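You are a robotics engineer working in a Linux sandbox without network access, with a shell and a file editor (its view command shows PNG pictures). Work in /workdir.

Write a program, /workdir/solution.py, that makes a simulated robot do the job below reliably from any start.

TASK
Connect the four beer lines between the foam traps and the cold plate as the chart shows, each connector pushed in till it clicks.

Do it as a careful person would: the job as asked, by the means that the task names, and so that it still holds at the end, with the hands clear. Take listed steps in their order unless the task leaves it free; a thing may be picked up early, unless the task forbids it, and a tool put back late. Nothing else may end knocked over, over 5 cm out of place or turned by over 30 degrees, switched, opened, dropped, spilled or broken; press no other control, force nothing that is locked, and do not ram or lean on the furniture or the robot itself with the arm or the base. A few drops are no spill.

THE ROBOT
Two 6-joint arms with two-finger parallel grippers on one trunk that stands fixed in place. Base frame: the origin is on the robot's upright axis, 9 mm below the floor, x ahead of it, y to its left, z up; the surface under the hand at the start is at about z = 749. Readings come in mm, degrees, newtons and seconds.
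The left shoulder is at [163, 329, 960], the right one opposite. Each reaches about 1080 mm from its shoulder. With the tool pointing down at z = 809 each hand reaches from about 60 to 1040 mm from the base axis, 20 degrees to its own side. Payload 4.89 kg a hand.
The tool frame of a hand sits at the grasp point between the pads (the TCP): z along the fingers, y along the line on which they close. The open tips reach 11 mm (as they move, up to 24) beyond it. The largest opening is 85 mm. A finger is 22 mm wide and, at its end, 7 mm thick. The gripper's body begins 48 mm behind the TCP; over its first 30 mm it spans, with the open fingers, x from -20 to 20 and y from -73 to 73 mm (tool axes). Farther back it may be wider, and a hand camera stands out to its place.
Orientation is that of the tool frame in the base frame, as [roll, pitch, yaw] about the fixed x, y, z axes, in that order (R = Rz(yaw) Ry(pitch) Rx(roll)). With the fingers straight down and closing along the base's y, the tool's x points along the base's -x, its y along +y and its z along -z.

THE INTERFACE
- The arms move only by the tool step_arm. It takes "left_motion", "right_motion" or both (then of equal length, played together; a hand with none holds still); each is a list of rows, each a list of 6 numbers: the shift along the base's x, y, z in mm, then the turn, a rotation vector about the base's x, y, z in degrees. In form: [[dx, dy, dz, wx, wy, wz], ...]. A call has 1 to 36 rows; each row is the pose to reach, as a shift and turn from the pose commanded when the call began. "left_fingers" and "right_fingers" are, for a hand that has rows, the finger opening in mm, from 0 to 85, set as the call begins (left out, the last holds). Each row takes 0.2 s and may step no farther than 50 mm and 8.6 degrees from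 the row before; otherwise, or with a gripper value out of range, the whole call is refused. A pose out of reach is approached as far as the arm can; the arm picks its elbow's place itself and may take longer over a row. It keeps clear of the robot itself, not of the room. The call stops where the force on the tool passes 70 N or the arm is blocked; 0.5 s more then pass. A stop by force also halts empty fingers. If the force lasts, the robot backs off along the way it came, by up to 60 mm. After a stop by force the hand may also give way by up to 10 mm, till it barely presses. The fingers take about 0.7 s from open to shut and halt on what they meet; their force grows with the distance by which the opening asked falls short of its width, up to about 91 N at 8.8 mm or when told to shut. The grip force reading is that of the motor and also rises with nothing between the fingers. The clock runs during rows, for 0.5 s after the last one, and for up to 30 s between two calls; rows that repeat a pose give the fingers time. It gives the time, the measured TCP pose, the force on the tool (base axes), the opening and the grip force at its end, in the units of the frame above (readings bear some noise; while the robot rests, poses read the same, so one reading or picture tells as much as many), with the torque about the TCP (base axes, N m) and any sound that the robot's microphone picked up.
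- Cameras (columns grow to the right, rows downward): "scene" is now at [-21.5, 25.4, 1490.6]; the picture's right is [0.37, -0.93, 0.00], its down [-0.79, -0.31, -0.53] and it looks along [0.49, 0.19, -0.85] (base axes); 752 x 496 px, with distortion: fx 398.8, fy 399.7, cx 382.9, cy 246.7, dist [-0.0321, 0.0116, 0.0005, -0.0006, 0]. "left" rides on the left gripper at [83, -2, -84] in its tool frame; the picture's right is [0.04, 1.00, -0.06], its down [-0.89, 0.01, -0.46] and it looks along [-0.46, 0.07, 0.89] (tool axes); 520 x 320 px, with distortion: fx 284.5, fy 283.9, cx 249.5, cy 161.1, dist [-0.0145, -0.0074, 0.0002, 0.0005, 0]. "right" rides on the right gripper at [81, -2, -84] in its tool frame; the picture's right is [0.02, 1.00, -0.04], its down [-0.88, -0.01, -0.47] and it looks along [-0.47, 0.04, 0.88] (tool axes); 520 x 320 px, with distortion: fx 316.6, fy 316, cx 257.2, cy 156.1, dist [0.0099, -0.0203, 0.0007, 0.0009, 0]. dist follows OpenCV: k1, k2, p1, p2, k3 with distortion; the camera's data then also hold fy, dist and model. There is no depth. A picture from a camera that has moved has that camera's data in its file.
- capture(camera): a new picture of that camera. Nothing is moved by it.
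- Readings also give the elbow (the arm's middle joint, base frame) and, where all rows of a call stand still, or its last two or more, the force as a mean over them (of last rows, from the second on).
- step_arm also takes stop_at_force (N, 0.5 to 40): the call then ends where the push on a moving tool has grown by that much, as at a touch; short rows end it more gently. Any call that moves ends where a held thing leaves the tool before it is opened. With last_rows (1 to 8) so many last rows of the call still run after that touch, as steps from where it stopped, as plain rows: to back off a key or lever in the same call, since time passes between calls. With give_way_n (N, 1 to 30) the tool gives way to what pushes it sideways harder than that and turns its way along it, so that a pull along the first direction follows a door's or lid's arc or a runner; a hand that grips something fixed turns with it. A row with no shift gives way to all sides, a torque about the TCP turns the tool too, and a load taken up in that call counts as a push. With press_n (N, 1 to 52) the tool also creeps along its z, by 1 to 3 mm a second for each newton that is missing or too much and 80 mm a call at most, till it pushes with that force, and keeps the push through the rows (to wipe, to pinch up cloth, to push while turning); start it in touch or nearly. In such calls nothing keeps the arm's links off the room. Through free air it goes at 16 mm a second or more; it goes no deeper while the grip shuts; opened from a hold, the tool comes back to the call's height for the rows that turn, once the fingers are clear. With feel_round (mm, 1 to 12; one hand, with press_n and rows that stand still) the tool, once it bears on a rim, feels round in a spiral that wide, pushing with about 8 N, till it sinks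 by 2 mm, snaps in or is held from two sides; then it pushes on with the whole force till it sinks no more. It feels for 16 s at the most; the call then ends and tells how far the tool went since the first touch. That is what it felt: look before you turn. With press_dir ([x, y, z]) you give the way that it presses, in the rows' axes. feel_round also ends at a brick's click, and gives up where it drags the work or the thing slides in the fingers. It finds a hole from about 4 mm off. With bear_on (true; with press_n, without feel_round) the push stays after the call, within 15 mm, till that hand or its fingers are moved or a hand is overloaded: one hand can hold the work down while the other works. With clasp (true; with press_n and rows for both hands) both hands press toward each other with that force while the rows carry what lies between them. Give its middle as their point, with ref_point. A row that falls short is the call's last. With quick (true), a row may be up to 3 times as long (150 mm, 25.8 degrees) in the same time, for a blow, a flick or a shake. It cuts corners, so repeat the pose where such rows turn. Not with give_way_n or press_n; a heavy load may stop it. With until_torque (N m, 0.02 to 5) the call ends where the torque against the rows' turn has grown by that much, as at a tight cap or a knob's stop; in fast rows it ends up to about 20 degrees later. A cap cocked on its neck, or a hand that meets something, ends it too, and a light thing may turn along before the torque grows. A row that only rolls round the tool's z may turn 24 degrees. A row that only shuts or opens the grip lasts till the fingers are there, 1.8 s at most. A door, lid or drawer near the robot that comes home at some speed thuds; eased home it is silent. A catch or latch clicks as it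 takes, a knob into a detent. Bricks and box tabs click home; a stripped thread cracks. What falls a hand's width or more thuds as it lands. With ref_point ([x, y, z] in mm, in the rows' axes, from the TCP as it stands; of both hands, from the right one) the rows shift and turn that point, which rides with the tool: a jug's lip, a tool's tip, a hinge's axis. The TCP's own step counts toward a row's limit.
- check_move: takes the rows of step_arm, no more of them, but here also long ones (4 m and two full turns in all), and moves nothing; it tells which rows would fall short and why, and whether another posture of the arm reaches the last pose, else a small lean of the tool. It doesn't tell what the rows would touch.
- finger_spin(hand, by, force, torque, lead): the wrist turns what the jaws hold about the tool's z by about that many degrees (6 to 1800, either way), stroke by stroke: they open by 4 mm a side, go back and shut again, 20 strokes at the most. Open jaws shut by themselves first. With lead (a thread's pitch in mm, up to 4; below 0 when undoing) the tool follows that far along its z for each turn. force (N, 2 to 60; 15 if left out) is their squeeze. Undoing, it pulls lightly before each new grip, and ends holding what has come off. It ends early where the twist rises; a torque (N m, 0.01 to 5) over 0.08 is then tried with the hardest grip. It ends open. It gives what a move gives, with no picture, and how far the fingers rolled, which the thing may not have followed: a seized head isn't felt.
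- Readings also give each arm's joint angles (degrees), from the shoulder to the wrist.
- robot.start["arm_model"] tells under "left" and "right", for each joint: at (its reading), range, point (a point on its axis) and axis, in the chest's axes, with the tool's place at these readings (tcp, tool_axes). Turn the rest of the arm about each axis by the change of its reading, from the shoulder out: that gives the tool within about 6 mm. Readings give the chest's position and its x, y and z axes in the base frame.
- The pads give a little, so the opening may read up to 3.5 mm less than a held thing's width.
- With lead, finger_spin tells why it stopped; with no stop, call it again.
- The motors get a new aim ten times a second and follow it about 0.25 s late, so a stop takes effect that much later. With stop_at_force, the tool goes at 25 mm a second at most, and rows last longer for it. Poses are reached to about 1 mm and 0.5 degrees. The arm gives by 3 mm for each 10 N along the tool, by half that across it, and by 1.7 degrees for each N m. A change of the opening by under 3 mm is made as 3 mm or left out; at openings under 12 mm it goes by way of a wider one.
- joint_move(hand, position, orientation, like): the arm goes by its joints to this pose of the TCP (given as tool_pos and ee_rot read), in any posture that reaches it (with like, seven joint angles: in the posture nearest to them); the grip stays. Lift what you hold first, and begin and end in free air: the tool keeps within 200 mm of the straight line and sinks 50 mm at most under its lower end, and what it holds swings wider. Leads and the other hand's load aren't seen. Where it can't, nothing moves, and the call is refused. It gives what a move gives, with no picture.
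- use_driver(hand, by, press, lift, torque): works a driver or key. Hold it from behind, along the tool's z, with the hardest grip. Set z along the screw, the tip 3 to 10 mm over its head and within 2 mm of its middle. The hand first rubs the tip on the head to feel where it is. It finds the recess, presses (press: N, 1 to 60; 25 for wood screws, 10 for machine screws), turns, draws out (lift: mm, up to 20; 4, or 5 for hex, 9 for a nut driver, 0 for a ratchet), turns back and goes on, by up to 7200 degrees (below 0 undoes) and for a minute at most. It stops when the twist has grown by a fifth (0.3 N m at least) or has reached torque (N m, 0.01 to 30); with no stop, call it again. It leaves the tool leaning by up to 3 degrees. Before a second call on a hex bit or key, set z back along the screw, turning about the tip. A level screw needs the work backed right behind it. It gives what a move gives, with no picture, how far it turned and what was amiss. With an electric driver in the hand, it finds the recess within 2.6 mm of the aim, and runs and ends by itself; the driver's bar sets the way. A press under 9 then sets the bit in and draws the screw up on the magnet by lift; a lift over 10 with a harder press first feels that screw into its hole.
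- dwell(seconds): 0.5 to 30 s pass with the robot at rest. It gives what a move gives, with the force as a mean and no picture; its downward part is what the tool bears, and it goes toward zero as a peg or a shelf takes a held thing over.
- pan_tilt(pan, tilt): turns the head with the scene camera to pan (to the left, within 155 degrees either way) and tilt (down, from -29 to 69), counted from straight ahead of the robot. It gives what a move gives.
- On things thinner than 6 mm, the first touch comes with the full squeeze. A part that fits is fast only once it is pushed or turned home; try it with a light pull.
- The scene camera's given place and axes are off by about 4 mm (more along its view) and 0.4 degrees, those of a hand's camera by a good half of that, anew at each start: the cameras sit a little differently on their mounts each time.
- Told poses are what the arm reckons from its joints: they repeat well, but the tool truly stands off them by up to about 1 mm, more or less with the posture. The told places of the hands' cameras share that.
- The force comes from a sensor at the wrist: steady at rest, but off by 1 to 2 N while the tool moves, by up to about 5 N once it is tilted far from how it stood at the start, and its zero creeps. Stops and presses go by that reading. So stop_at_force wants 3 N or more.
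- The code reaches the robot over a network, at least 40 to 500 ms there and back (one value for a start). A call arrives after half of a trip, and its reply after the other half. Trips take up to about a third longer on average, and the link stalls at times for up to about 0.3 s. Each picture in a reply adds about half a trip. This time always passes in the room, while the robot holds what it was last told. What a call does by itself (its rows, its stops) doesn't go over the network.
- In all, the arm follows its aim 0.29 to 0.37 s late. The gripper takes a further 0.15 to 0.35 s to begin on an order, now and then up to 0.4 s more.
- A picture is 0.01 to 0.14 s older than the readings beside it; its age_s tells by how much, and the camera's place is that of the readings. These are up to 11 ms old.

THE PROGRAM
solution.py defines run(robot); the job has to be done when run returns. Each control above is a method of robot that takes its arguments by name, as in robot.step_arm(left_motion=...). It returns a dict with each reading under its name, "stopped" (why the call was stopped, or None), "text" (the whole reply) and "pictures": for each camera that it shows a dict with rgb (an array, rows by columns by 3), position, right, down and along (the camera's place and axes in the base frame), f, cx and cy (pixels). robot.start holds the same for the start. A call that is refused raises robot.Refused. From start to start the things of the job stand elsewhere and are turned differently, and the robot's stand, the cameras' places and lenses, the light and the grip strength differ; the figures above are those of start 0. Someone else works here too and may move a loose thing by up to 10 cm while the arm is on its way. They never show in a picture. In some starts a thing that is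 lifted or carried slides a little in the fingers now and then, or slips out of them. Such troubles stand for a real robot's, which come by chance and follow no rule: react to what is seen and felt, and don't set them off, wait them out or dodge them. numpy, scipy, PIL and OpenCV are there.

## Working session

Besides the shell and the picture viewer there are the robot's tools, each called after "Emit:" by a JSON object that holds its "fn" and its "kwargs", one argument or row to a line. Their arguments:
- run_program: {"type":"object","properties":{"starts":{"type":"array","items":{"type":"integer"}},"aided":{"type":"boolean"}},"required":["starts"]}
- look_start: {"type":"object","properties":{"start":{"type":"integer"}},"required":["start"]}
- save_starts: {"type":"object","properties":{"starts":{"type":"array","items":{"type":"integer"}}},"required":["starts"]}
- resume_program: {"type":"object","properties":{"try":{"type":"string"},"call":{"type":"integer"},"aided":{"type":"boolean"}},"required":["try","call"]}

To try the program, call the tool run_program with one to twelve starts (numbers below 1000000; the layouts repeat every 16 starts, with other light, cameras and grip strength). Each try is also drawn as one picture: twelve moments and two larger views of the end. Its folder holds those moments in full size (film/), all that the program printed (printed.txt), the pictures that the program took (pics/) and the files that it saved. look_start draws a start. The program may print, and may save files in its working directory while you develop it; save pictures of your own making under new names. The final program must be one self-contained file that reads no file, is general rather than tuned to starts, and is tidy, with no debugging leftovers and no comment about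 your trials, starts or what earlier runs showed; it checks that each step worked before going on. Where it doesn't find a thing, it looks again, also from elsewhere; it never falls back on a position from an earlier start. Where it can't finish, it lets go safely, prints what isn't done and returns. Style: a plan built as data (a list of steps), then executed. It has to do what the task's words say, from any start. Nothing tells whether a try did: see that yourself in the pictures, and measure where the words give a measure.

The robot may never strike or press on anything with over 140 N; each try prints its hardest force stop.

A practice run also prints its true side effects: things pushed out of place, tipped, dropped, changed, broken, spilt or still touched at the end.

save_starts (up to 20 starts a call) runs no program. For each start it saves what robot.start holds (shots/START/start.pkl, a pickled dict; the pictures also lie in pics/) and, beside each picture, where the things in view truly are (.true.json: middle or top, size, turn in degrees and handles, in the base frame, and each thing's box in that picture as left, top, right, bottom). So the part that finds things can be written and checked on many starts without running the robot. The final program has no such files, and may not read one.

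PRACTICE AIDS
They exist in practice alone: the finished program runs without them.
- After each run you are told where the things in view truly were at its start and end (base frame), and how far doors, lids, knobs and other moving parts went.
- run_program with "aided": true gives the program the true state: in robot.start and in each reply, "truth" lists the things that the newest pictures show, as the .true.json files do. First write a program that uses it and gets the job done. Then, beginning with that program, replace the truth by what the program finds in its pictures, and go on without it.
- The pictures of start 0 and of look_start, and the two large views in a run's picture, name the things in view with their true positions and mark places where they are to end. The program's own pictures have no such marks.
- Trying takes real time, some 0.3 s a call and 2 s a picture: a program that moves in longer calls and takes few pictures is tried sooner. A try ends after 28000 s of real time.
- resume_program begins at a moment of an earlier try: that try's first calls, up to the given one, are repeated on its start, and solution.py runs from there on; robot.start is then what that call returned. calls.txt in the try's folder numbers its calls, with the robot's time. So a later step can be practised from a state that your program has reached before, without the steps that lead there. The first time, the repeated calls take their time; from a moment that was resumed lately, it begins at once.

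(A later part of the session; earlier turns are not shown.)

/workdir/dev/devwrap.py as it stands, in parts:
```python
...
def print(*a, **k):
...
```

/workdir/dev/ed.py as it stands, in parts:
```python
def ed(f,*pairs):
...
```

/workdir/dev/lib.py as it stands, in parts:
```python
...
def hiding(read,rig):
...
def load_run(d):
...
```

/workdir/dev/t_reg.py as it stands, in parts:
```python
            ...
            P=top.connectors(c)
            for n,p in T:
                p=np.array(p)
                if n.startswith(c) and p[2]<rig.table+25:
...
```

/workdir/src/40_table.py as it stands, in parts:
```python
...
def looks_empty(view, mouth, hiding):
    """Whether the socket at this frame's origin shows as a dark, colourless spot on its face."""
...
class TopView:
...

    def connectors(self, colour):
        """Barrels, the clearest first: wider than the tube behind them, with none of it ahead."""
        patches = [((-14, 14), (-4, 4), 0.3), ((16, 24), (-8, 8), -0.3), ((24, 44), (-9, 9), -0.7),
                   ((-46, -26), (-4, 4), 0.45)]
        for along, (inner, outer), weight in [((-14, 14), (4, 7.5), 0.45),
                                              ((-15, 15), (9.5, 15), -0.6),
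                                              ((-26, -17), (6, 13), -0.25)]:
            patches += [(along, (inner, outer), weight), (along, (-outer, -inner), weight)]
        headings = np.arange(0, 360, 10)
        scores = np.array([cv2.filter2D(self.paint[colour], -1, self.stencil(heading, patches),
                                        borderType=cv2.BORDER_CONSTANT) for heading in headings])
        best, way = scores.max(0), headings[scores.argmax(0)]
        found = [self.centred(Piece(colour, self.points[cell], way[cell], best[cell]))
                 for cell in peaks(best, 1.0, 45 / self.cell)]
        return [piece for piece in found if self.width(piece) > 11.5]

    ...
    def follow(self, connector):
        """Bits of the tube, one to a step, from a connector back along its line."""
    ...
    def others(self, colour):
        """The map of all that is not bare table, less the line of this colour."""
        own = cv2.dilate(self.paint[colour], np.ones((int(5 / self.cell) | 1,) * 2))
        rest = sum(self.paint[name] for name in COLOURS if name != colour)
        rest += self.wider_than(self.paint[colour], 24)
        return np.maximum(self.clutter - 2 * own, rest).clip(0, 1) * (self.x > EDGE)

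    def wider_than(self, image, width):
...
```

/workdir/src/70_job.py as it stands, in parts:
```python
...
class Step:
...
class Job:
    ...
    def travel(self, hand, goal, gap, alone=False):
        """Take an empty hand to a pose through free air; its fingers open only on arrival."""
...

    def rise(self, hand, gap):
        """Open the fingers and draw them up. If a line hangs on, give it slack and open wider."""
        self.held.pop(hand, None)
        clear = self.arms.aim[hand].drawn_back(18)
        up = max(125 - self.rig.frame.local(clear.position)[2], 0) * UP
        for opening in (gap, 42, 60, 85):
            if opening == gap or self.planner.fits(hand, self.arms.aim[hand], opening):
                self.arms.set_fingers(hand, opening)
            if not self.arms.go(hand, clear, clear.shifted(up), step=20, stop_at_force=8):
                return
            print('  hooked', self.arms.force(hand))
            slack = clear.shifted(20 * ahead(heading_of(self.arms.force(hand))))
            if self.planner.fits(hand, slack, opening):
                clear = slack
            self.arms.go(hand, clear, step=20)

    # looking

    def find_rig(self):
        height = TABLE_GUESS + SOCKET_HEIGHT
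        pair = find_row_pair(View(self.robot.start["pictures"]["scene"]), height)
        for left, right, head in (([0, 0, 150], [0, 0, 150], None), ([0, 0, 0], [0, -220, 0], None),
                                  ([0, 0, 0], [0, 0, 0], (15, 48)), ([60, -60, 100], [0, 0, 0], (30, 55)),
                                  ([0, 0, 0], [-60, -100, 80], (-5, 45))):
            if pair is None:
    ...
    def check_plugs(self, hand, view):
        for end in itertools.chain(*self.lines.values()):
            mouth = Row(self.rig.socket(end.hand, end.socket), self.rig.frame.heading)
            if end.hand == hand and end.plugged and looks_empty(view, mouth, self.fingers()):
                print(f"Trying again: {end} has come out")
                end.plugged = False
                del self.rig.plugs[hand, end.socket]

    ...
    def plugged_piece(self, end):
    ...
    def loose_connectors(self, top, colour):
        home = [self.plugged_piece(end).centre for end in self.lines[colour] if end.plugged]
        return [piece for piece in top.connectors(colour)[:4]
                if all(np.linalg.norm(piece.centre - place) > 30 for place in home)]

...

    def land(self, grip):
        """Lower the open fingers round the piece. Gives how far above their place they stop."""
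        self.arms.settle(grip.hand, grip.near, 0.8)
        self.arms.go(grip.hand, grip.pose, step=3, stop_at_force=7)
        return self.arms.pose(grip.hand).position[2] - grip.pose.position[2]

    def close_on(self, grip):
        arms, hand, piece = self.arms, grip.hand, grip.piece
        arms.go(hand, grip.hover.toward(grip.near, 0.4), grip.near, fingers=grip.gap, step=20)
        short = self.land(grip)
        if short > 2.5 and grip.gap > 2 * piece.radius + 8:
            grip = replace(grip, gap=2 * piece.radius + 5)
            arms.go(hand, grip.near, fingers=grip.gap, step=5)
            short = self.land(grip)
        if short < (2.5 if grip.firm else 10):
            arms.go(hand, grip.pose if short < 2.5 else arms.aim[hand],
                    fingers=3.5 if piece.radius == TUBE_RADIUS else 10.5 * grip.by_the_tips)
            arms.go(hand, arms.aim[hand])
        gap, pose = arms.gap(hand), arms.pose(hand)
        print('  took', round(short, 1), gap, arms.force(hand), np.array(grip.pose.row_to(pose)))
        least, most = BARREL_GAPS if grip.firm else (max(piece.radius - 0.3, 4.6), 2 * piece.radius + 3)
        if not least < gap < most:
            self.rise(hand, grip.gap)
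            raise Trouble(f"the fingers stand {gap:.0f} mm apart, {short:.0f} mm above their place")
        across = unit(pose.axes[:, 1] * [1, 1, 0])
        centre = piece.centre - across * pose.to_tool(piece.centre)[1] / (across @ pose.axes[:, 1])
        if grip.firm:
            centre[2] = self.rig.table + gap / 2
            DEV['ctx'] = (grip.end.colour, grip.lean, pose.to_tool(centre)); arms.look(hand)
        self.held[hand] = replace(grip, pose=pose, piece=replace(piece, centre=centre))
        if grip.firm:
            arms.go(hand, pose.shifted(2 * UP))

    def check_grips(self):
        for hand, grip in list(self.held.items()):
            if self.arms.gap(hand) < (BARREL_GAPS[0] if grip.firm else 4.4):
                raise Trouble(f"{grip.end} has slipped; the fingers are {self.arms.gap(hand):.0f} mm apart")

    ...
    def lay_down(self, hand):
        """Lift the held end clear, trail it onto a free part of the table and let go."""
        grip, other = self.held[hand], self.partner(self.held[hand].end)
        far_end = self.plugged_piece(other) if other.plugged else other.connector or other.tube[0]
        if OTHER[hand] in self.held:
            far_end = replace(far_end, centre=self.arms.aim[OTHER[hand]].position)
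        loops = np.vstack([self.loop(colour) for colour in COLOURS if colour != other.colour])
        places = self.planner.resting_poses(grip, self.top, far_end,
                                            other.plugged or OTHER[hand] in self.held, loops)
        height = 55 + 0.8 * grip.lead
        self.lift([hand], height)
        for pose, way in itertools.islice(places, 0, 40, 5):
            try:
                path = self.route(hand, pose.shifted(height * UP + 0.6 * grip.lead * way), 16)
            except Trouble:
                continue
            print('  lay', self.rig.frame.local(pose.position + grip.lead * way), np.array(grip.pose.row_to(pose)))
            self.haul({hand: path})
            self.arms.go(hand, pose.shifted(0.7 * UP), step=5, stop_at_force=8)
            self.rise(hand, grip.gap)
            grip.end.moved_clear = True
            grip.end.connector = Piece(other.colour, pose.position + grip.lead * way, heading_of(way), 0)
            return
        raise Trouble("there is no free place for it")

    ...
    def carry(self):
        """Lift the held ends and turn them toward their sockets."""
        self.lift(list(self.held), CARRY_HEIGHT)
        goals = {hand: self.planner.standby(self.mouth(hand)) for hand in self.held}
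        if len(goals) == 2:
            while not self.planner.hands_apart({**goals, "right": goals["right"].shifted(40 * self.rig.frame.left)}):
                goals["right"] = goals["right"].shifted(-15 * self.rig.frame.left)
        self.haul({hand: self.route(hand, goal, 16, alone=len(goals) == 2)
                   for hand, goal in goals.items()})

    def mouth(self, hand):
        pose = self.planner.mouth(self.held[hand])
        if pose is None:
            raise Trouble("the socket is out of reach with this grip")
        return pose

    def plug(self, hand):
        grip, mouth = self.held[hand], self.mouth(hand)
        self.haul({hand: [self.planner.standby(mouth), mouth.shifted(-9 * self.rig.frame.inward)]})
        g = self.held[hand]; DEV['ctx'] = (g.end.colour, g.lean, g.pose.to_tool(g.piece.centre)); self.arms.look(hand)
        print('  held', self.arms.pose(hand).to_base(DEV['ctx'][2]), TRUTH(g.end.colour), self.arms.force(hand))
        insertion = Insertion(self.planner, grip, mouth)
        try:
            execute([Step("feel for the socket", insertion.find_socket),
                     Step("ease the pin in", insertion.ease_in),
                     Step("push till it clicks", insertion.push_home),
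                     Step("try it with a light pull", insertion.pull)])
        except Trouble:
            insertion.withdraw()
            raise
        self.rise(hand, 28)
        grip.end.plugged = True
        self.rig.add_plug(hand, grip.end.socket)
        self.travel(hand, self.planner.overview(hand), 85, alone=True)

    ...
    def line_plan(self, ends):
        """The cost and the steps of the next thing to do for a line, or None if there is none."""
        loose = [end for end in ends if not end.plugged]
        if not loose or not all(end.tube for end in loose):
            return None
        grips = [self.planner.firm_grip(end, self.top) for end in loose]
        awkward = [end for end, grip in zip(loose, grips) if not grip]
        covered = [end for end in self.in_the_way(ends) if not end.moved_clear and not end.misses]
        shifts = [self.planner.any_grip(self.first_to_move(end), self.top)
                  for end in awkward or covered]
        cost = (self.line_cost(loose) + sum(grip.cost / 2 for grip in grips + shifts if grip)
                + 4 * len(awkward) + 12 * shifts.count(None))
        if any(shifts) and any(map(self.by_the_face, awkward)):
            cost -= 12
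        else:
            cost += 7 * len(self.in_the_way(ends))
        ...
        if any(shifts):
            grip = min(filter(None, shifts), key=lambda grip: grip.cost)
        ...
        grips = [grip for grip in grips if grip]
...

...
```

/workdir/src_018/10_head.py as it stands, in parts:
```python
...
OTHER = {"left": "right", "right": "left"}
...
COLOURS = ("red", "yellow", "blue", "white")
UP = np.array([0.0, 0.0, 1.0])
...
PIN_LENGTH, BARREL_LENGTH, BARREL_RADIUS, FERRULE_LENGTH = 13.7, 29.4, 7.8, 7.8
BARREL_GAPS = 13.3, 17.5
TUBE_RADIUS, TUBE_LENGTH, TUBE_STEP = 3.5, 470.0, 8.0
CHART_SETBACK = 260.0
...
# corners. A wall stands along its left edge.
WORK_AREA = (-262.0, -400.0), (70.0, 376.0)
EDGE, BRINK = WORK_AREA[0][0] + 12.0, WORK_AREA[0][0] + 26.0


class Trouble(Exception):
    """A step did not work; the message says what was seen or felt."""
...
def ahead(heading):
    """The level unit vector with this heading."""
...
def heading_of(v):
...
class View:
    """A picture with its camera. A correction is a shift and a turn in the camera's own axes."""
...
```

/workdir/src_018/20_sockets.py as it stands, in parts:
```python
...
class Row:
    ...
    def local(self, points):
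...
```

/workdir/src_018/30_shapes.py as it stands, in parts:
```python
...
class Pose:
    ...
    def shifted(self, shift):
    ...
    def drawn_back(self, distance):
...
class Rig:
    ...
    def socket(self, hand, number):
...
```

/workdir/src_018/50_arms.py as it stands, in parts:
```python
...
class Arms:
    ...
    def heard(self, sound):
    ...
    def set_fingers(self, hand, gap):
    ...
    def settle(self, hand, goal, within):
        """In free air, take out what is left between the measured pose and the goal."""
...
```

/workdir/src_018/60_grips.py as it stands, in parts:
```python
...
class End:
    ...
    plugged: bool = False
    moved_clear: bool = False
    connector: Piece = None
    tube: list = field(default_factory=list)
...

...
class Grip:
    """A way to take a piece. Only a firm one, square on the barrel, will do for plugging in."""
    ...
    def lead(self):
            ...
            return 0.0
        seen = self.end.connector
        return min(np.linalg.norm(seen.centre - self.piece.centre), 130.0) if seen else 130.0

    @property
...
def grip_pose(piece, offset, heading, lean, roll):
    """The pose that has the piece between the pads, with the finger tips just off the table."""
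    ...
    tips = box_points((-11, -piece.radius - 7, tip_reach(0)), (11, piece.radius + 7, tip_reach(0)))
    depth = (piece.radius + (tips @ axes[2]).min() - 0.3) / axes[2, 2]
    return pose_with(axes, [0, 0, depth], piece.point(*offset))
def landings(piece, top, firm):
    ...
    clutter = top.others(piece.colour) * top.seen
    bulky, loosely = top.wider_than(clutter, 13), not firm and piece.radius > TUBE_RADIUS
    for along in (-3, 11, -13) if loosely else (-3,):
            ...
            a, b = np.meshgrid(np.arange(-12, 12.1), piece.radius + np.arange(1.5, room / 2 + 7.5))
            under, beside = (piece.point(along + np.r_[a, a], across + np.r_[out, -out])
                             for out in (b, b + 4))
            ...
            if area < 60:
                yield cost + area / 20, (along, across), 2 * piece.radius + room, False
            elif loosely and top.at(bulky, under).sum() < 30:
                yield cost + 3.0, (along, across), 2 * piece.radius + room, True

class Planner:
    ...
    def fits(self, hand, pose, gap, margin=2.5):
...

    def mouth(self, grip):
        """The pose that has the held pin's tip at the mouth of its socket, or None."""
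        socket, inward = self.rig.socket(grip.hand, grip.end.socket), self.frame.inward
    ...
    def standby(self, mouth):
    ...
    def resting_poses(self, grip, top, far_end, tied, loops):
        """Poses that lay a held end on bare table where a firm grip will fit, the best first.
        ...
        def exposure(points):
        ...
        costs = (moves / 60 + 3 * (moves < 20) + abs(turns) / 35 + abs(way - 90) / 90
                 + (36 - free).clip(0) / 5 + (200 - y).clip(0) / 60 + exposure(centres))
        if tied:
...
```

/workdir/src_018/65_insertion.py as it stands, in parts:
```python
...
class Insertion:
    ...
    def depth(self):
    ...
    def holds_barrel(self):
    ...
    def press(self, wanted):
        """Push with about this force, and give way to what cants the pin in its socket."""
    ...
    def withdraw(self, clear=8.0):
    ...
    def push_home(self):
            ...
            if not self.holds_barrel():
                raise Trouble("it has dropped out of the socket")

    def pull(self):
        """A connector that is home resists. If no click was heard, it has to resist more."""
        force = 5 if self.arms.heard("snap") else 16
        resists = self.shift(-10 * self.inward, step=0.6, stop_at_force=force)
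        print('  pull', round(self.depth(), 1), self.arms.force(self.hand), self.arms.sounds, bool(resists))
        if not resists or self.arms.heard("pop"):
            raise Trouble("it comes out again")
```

View /workdir/dev/s.png

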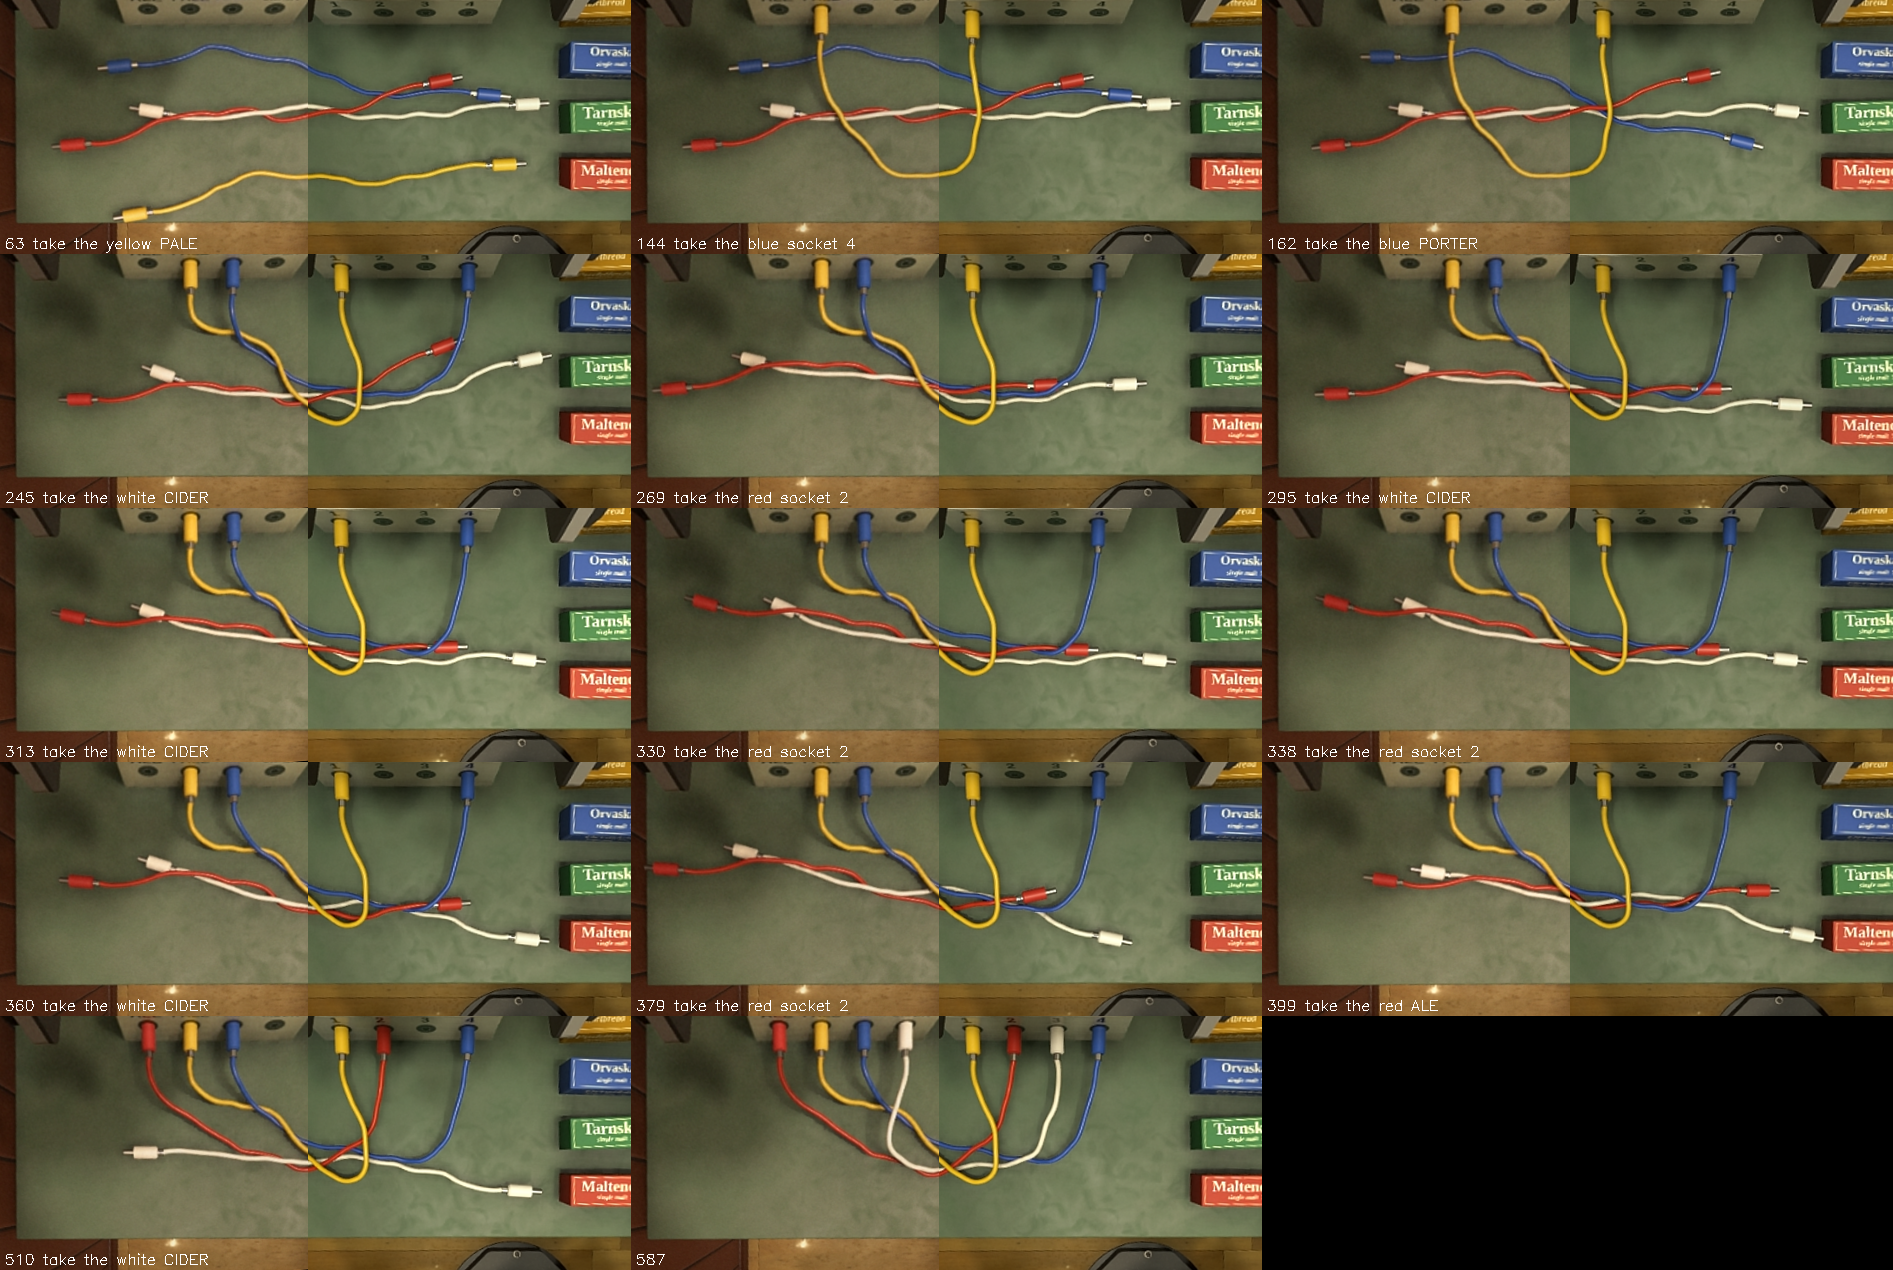

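```bash
cd /workdir && PYTHONPATH=dev:$PYTHONPATH python3 - <<'EOF'
from ed import ed
ed('src/10_head.py',
("""WORK_AREA = (-262.0, -400.0), (70.0, 376.0)
EDGE, BRINK = WORK_AREA[0][0] + 12.0, WORK_AREA[0][0] + 26.0
""","""WORK_AREA = (-274.0, -400.0), (70.0, 376.0)
EDGE, BRINK = -250.0, -236.0
"""))
ed('src/65_insertion.py',
("""                raise Trouble("it has dropped out of the socket")
""","""                raise Trouble("it has dropped out of the socket")
        if not self.arms.heard("snap"):
            raise Trouble("it does not click")
"""),
("    def pull(self):",None,'''    def pull(self):
        """A connector that is home bears a light pull. Then it is pressed against its seat again."""
        home = self.depth()
        for force in (-3, -3):
            self.press(force)
        print('  pull', round(self.depth(), 1), self.arms.force(self.hand), self.arms.sounds, self.depth() > home - 1.5)
        if self.depth() < home - 1.5 or self.arms.heard("pop"):
            raise Trouble("it comes out again")
        for force in (15, 25, 25, 0):
            self.press(force)


'''))
ed('src/40_table.py',
("""    def connectors(self, colour):
""","""    @functools.cached_property
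    def barrels(self):
        return {colour: self.connectors(colour) for colour in COLOURS}

    @functools.cached_property
    def pins(self):
        \"\"\"Where the barrels' pins must lie; they mirror the table and hardly show themselves.\"\"\"
        maps = {colour: np.zeros(self.x.shape, np.float32) for colour in COLOURS}
        for piece in itertools.chain(*self.barrels.values()):
            along, across, _ = Row(piece.centre, piece.heading).local(self.points).T
            maps[piece.colour].T[(along > 0) & (along < BARREL_LENGTH / 2 + PIN_LENGTH)
                                 & (abs(across) < PIN_RADIUS + 0.5)] = 1
        return maps

    def connectors(self, colour):
"""),
("""        rest = sum(self.paint[name] for name in COLOURS if name != colour)
""","""        rest = sum(self.paint[name] + self.pins[name] for name in COLOURS if name != colour)
"""))
ed('src/10_head.py',("BARREL_GAPS = 13.3, 17.5\n","PIN_RADIUS, BARREL_GAPS = 4.2, (13.3, 17.5)\n"))
ed('src/60_grips.py',
("""    moved_clear: bool = False
""","""    half_in: bool = False
    moved_clear: bool = False
"""),
("""        seen = self.end.connector
        return min(np.linalg.norm(seen.centre - self.piece.centre), 130.0) if seen else 130.0
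""","""        seen = self.end.connector or self.end.tube[0]
        unseen = 0 if self.end.connector else max(TUBE_LENGTH - (len(self.end.tube) + 9) * TUBE_STEP, 25)
        return min(np.linalg.norm(seen.centre - self.piece.centre) + unseen, 130.0)
"""),
("(tips @ axes[2]).min() - 0.3)","(tips @ axes[2]).min() - 0.7)"),
("""    bulky, loosely =""","""            under, beside""","""    loosely = not firm and piece.radius > TUBE_RADIUS
    bulky = top.wider_than(clutter, 13) + sum(top.pins.values()) - top.pins[piece.colour]
    for along in (-3, 11, -13, 28) if loosely else (-3,):
        radius = PIN_RADIUS if along > BARREL_LENGTH / 2 else piece.radius
        for room, across, cost in ((14, 0, 0.0), (10, 0, 0.2), (6, 0, 0.6), (7, 3, 1.3), (7, -3, 1.3)):
            a, b = np.meshgrid(np.arange(-12, 12.1), radius + np.arange(1.5, room / 2 + 7.5))
"""),
("yield cost + area / 20, (along, across), 2 * piece.radius + room, False","yield cost + area / 20, (along, across), 2 * radius + room, False"),
("yield cost + 3.0, (along, across), 2 * piece.radius + room, True","yield cost + 3.0, (along, across), 2 * radius + room, True"),
("elif loosely and top.at","elif loosely and radius > PIN_RADIUS and top.at"),
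("+ (200 - y).clip(0) / 60 + exposure(centres))","+ (200 - y).clip(0) / 60 + (-170 - x).clip(0) / 30\n                 + exposure(centres))"),
)
ed('src/70_job.py',
("    def rise(self, hand, gap):", "    # looking", '''    def rise(self, hand, gap):
        """Let go and draw the fingers up, opening wider. If a line hangs on, give it slack."""
        self.held.pop(hand, None)
        self.arms.set_fingers(hand, gap)
        clear = self.arms.aim[hand].drawn_back(18)
        up = max(125 - self.rig.frame.local(clear.position)[2], 0) * UP
        for opening in (42, 60, 85):
            self.arms.go(hand, clear, step=20)
            if all(self.planner.fits(hand, pose, opening) for pose in (clear, clear.shifted(up))):
                gap = opening
            if not self.arms.go(hand, clear.shifted(up), fingers=gap, step=20, stop_at_force=8):
                return
            print('  hooked', self.arms.force(hand))
            slack = clear.shifted(20 * ahead(heading_of(self.arms.force(hand))))
            if self.planner.fits(hand, slack, gap):
                clear = slack

'''),
("""                end.plugged = False
""","""                end.plugged, end.half_in = False, True
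"""),
("top.connectors(colour)[:4]","top.barrels[colour][:4]"),
("    def land(self, grip):","    def close_on",'''    def land(self, grip):
        """Lower the open fingers round the piece. Gives how far above their place they stop."""
        self.arms.settle(grip.hand, grip.near, 0.8)
        touched = self.arms.go(grip.hand, grip.pose, step=3, stop_at_force=7)
        pose = self.arms.pose(grip.hand)
        if touched:
            self.arms.go(grip.hand, pose.shifted(UP))
        return pose.position[2] - grip.pose.position[2]

'''),
("""            arms.go(hand, grip.pose if short < 2.5 else arms.aim[hand],
                    fingers=3.5 if piece.radius == TUBE_RADIUS else 10.5 * grip.by_the_tips)
""","""            arms.set_fingers(hand, 3.5 if piece.radius == TUBE_RADIUS else 10.5 * grip.by_the_tips)
"""),
("    def check_grips(self):",'''    def take_from_socket(self, end):
        """Feel for a connector that may sit loose in its socket, and draw it out to begin anew."""
        hand, piece, inward = end.hand, self.plugged_piece(end), self.rig.frame.inward
        end.half_in = False
        grip = Grip(end, hand, piece, True, 16, 28, grip_pose(piece, (-3, 0), piece.heading, 16, 0), 0)
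        mouth = self.mouth(grip)
        self.travel(hand, mouth.shifted(9 * inward).drawn_back(50), grip.gap)
        self.arms.go(hand, mouth.shifted(9 * inward), step=5, stop_at_force=7)
        self.arms.set_fingers(hand, 0)
        self.held[hand] = grip
        self.check_grips()
        self.arms.go(hand, mouth.shifted(-12 * inward), step=3)

    def check_grips(self):'''),
("""        places = self.planner.resting_poses(grip, self.top, far_end,
                                            other.plugged or OTHER[hand] in self.held, loops)
        height = 55 + 0.8 * grip.lead
""","""        tied = other.plugged or OTHER[hand] in self.held
        places = self.planner.resting_poses(grip, self.top, far_end, tied, loops)
        height, trail = 55 + 0.8 * grip.lead, 0.6 * grip.lead
        # Trailing a hanging end out pushes the far end back, which must not go over the edge.
        if not tied and self.rig.frame.local(far_end.centre)[0] < BRINK + trail:
            height, trail = min(height, 100), 0
"""),
("height * UP + 0.6 * grip.lead * way","height * UP + trail * way"),
("""self.planner.standby(self.mouth(hand)) for hand in self.held}""","""self.planner.standby(self.mouth(grip)) for hand, grip in self.held.items()}"""),
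("""    def mouth(self, hand):
        pose = self.planner.mouth(self.held[hand])""","""    def mouth(self, grip):
        pose = self.planner.mouth(grip)"""),
("self.held[hand], self.mouth(hand)","self.held[hand], self.mouth(self.held[hand])"),
("""            insertion.withdraw()
""","""            insertion.withdraw()
            grip.end.half_in = not insertion.holds_barrel()
"""),
("""        if not loose or not all(end.tube for end in loose):
""","""        for end in loose:
            if end.half_in:
                return -np.inf, [Step(f"take {end} from its socket", self.take_from_socket, (end,)),
                                 Step(f"push home {end}", self.plug, (end.hand,))]
        if not loose or not all(end.tube for end in loose):
"""),
)
ed('dev/t_reg.py',("""            for n,p in T:
""","""            for q in P[:4]:
                if not any(n.startswith(c) and np.linalg.norm((q.centre-p)[:2])<30 for n,p in T): false+=1; print('false',d,a['n'],c,rig.frame.local(q.centre),round(q.score,2),len(top.follow(q)))
            for n,p in T:
"""))
EOF
./build.sh; (for g in 018 019; do python3 dev/t_reg.py runs/$g* > /tmp/reg$g.txt & done; wait; cat /tmp/reg01[89].txt | grep -v "\-73" | cut -c1-100 | awk '{k=$1 $2 $4; if(c[k]++<2) print}')
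```

```text
1891 solution.py
false runs/018_start19 56 red [-266.9  353.2    7.8] 1.31 56
false runs/018_start19 134 red [-266.7  352.6    7.8] 1.32 56
false runs/018_start24 67 red [-266.2  212.4    7.8] 1.27 32
false runs/018_start24 67 red [-185.7 -379.7    7.8] 1.07 13
false runs/018_start25 58 red [-266.5   75.8    7.8] 1.43 55
miss runs/018_start25 58 blue [ -9.3 207.    7.6] 7.0
false runs/018_start25 78 red [-266.9   76.3    7.8] 1.44 55
miss runs/018_start25 78 blue [ -9.3 207.    7.6] 7.0
false runs/018_start28 61 red [-184.  -378.2    7.8] 1.14 13
false runs/018_start28 79 red [-184.  -378.5    7.8] 1.15 13
false runs/018_start29 59 red [-182.1 -377.9    7.8] 1.03 14
false runs/018_start29 80 red [-181.7 -378.4    7.8] 1.07 14
miss runs/018_start29 181 red [-149.2 -142.2    9.8] 11.0
miss runs/018_start29 216 white [-64.8  80.2   8.8] 483.0
miss runs/018_start29 216 white [-163.5 -401.7    8.8] 9.0
false runs/018_start31 58 red [-267.7  105.7    7.8] 1.4 8
false runs/018_start31 58 red [-266.4   50.7    7.8] 1.2 35
miss runs/018_start58 401 white [-83.4 103.5   7.8] 416.0
383 10 [-2.   0.2  1.4] [1.  0.8 0.1] [-5.1 -2.   1. ]
false runs/019_start24 67 red [-266.5  210.     7.8] 1.27 32
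false runs/019_start24 67 red [-185.2 -380.6    7.8] 1.12 13
false runs/019_start25 58 red [-266.9   73.2    7.8] 1.41 54
miss runs/019_start25 58 blue [ -9.  206.9   7.3] 7.0
false runs/019_start25 73 red [-266.7   73.4    7.8] 1.42 54
miss runs/019_start25 73 blue [ -9.  206.9   7.3] 7.0
false runs/019_start29 59 red [-182.5 -377.5    7.8] 1.04 14
false runs/019_start29 138 red [-182.4 -377.8    7.8] 1.12 14
miss runs/019_start29 385 white [-314.6   66.1 -187.3] 361.0
miss runs/019_start29 404 white [-310.9  116.2 -143.3] 377.0
false runs/019_start60 61 red [-185.7 -378.6    7.8] 1.03 13
false runs/019_start60 79 red [-185.7 -378.8    7.8] 1.03 13
false runs/019_start61 62 red [-267.6  353.4    7.8] 1.34 8
false runs/019_start61 62 red [-180.7 -378.6    7.8] 1.17 14
miss runs/019_start61 268 red [-140.4 -141.7    9.8] 8.0
miss runs/019_start61 329 white [-98.4 204.8   8.8] 489.0
miss runs/019_start61 337 white [-98.4 204.8   8.8] 489.0
false runs/019_start63 58 red [-194.  -377.9    7.8] 1.01 18
false runs/019_start63 139 red [-194.3 -379.1    7.8] 1.04 18
miss runs/019_start63 298 yellow [-436.9  -28.6 -687.1] None
miss runs/019_start63 377 yellow [-436.9  -28.6 -687.1] None
false runs/019_start63 383 yellow [  55.9 -350.6    7.8] 1.19 2
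false runs/019_start63 407 yellow [  56.6 -349.6    7.8] 1.0 3
false runs/019_start72 61 red [-207.2 -378.8    7.8] 1.15 12
false runs/019_start72 85 red [-207.1 -377.5    7.8] 1.09 12
false runs/019_start73 58 red [-191.8 -390.7    7.8] 1.04 0
false runs/019_start73 73 red [-191.9 -390.7    7.8] 1.03 0
406 57 [-1.8 -0.1  1.4] [1.  0.9 0.1] [-4.7 -2.6  1. ]
```

```bash
cd /workdir && cat > dev/t_empty.py <<'EOF'
from lib import *
import collections
H=collections.Counter()
for d in sys.argv[1:]:
    L,I,rig=load_run(d)
    for e in L:
        if 'survey' not in e['stack'] or not e['truth']: continue
        h=e['cam']; v=View(e['pic'],e['corr']); F=hiding(e['read'],rig)[3:]
        for k in range(4):
            s=rig.socket(h,k); t=[t for t in e['truth'] if 'connector' in t['name'] and np.linalg.norm(np.array(t['centre'])-s+12*rig.frame.inward)<3.5]
            if t:
                first=next((x for x in np.arange(0,8,.5) if looks_empty(v,Row(s+x*rig.frame.inward,rig.frame.heading),F)),None)
                H[t[0]['name'][:3],first]+=1
for c in ('red','yel','blu','whi'): print(c,sorted(((k[1] if k[1] is not None else 99),n) for k,n in H.items() if k[0]==c))
EOF
python3 dev/t_empty.py runs/01[89]*
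```

```text
red [(6.5, 14), (7.0, 27), (7.5, 20), (99, 137)]
yel [(99, 126)]
blu [(5.0, 3), (5.5, 9), (6.0, 78), (6.5, 93), (7.0, 43), (7.5, 19), (99, 18)]
whi [(3.5, 3), (4.0, 5), (4.5, 1), (5.0, 1), (5.5, 6), (6.0, 3), (6.5, 11), (7.0, 10), (7.5, 2), (99, 94)]
```

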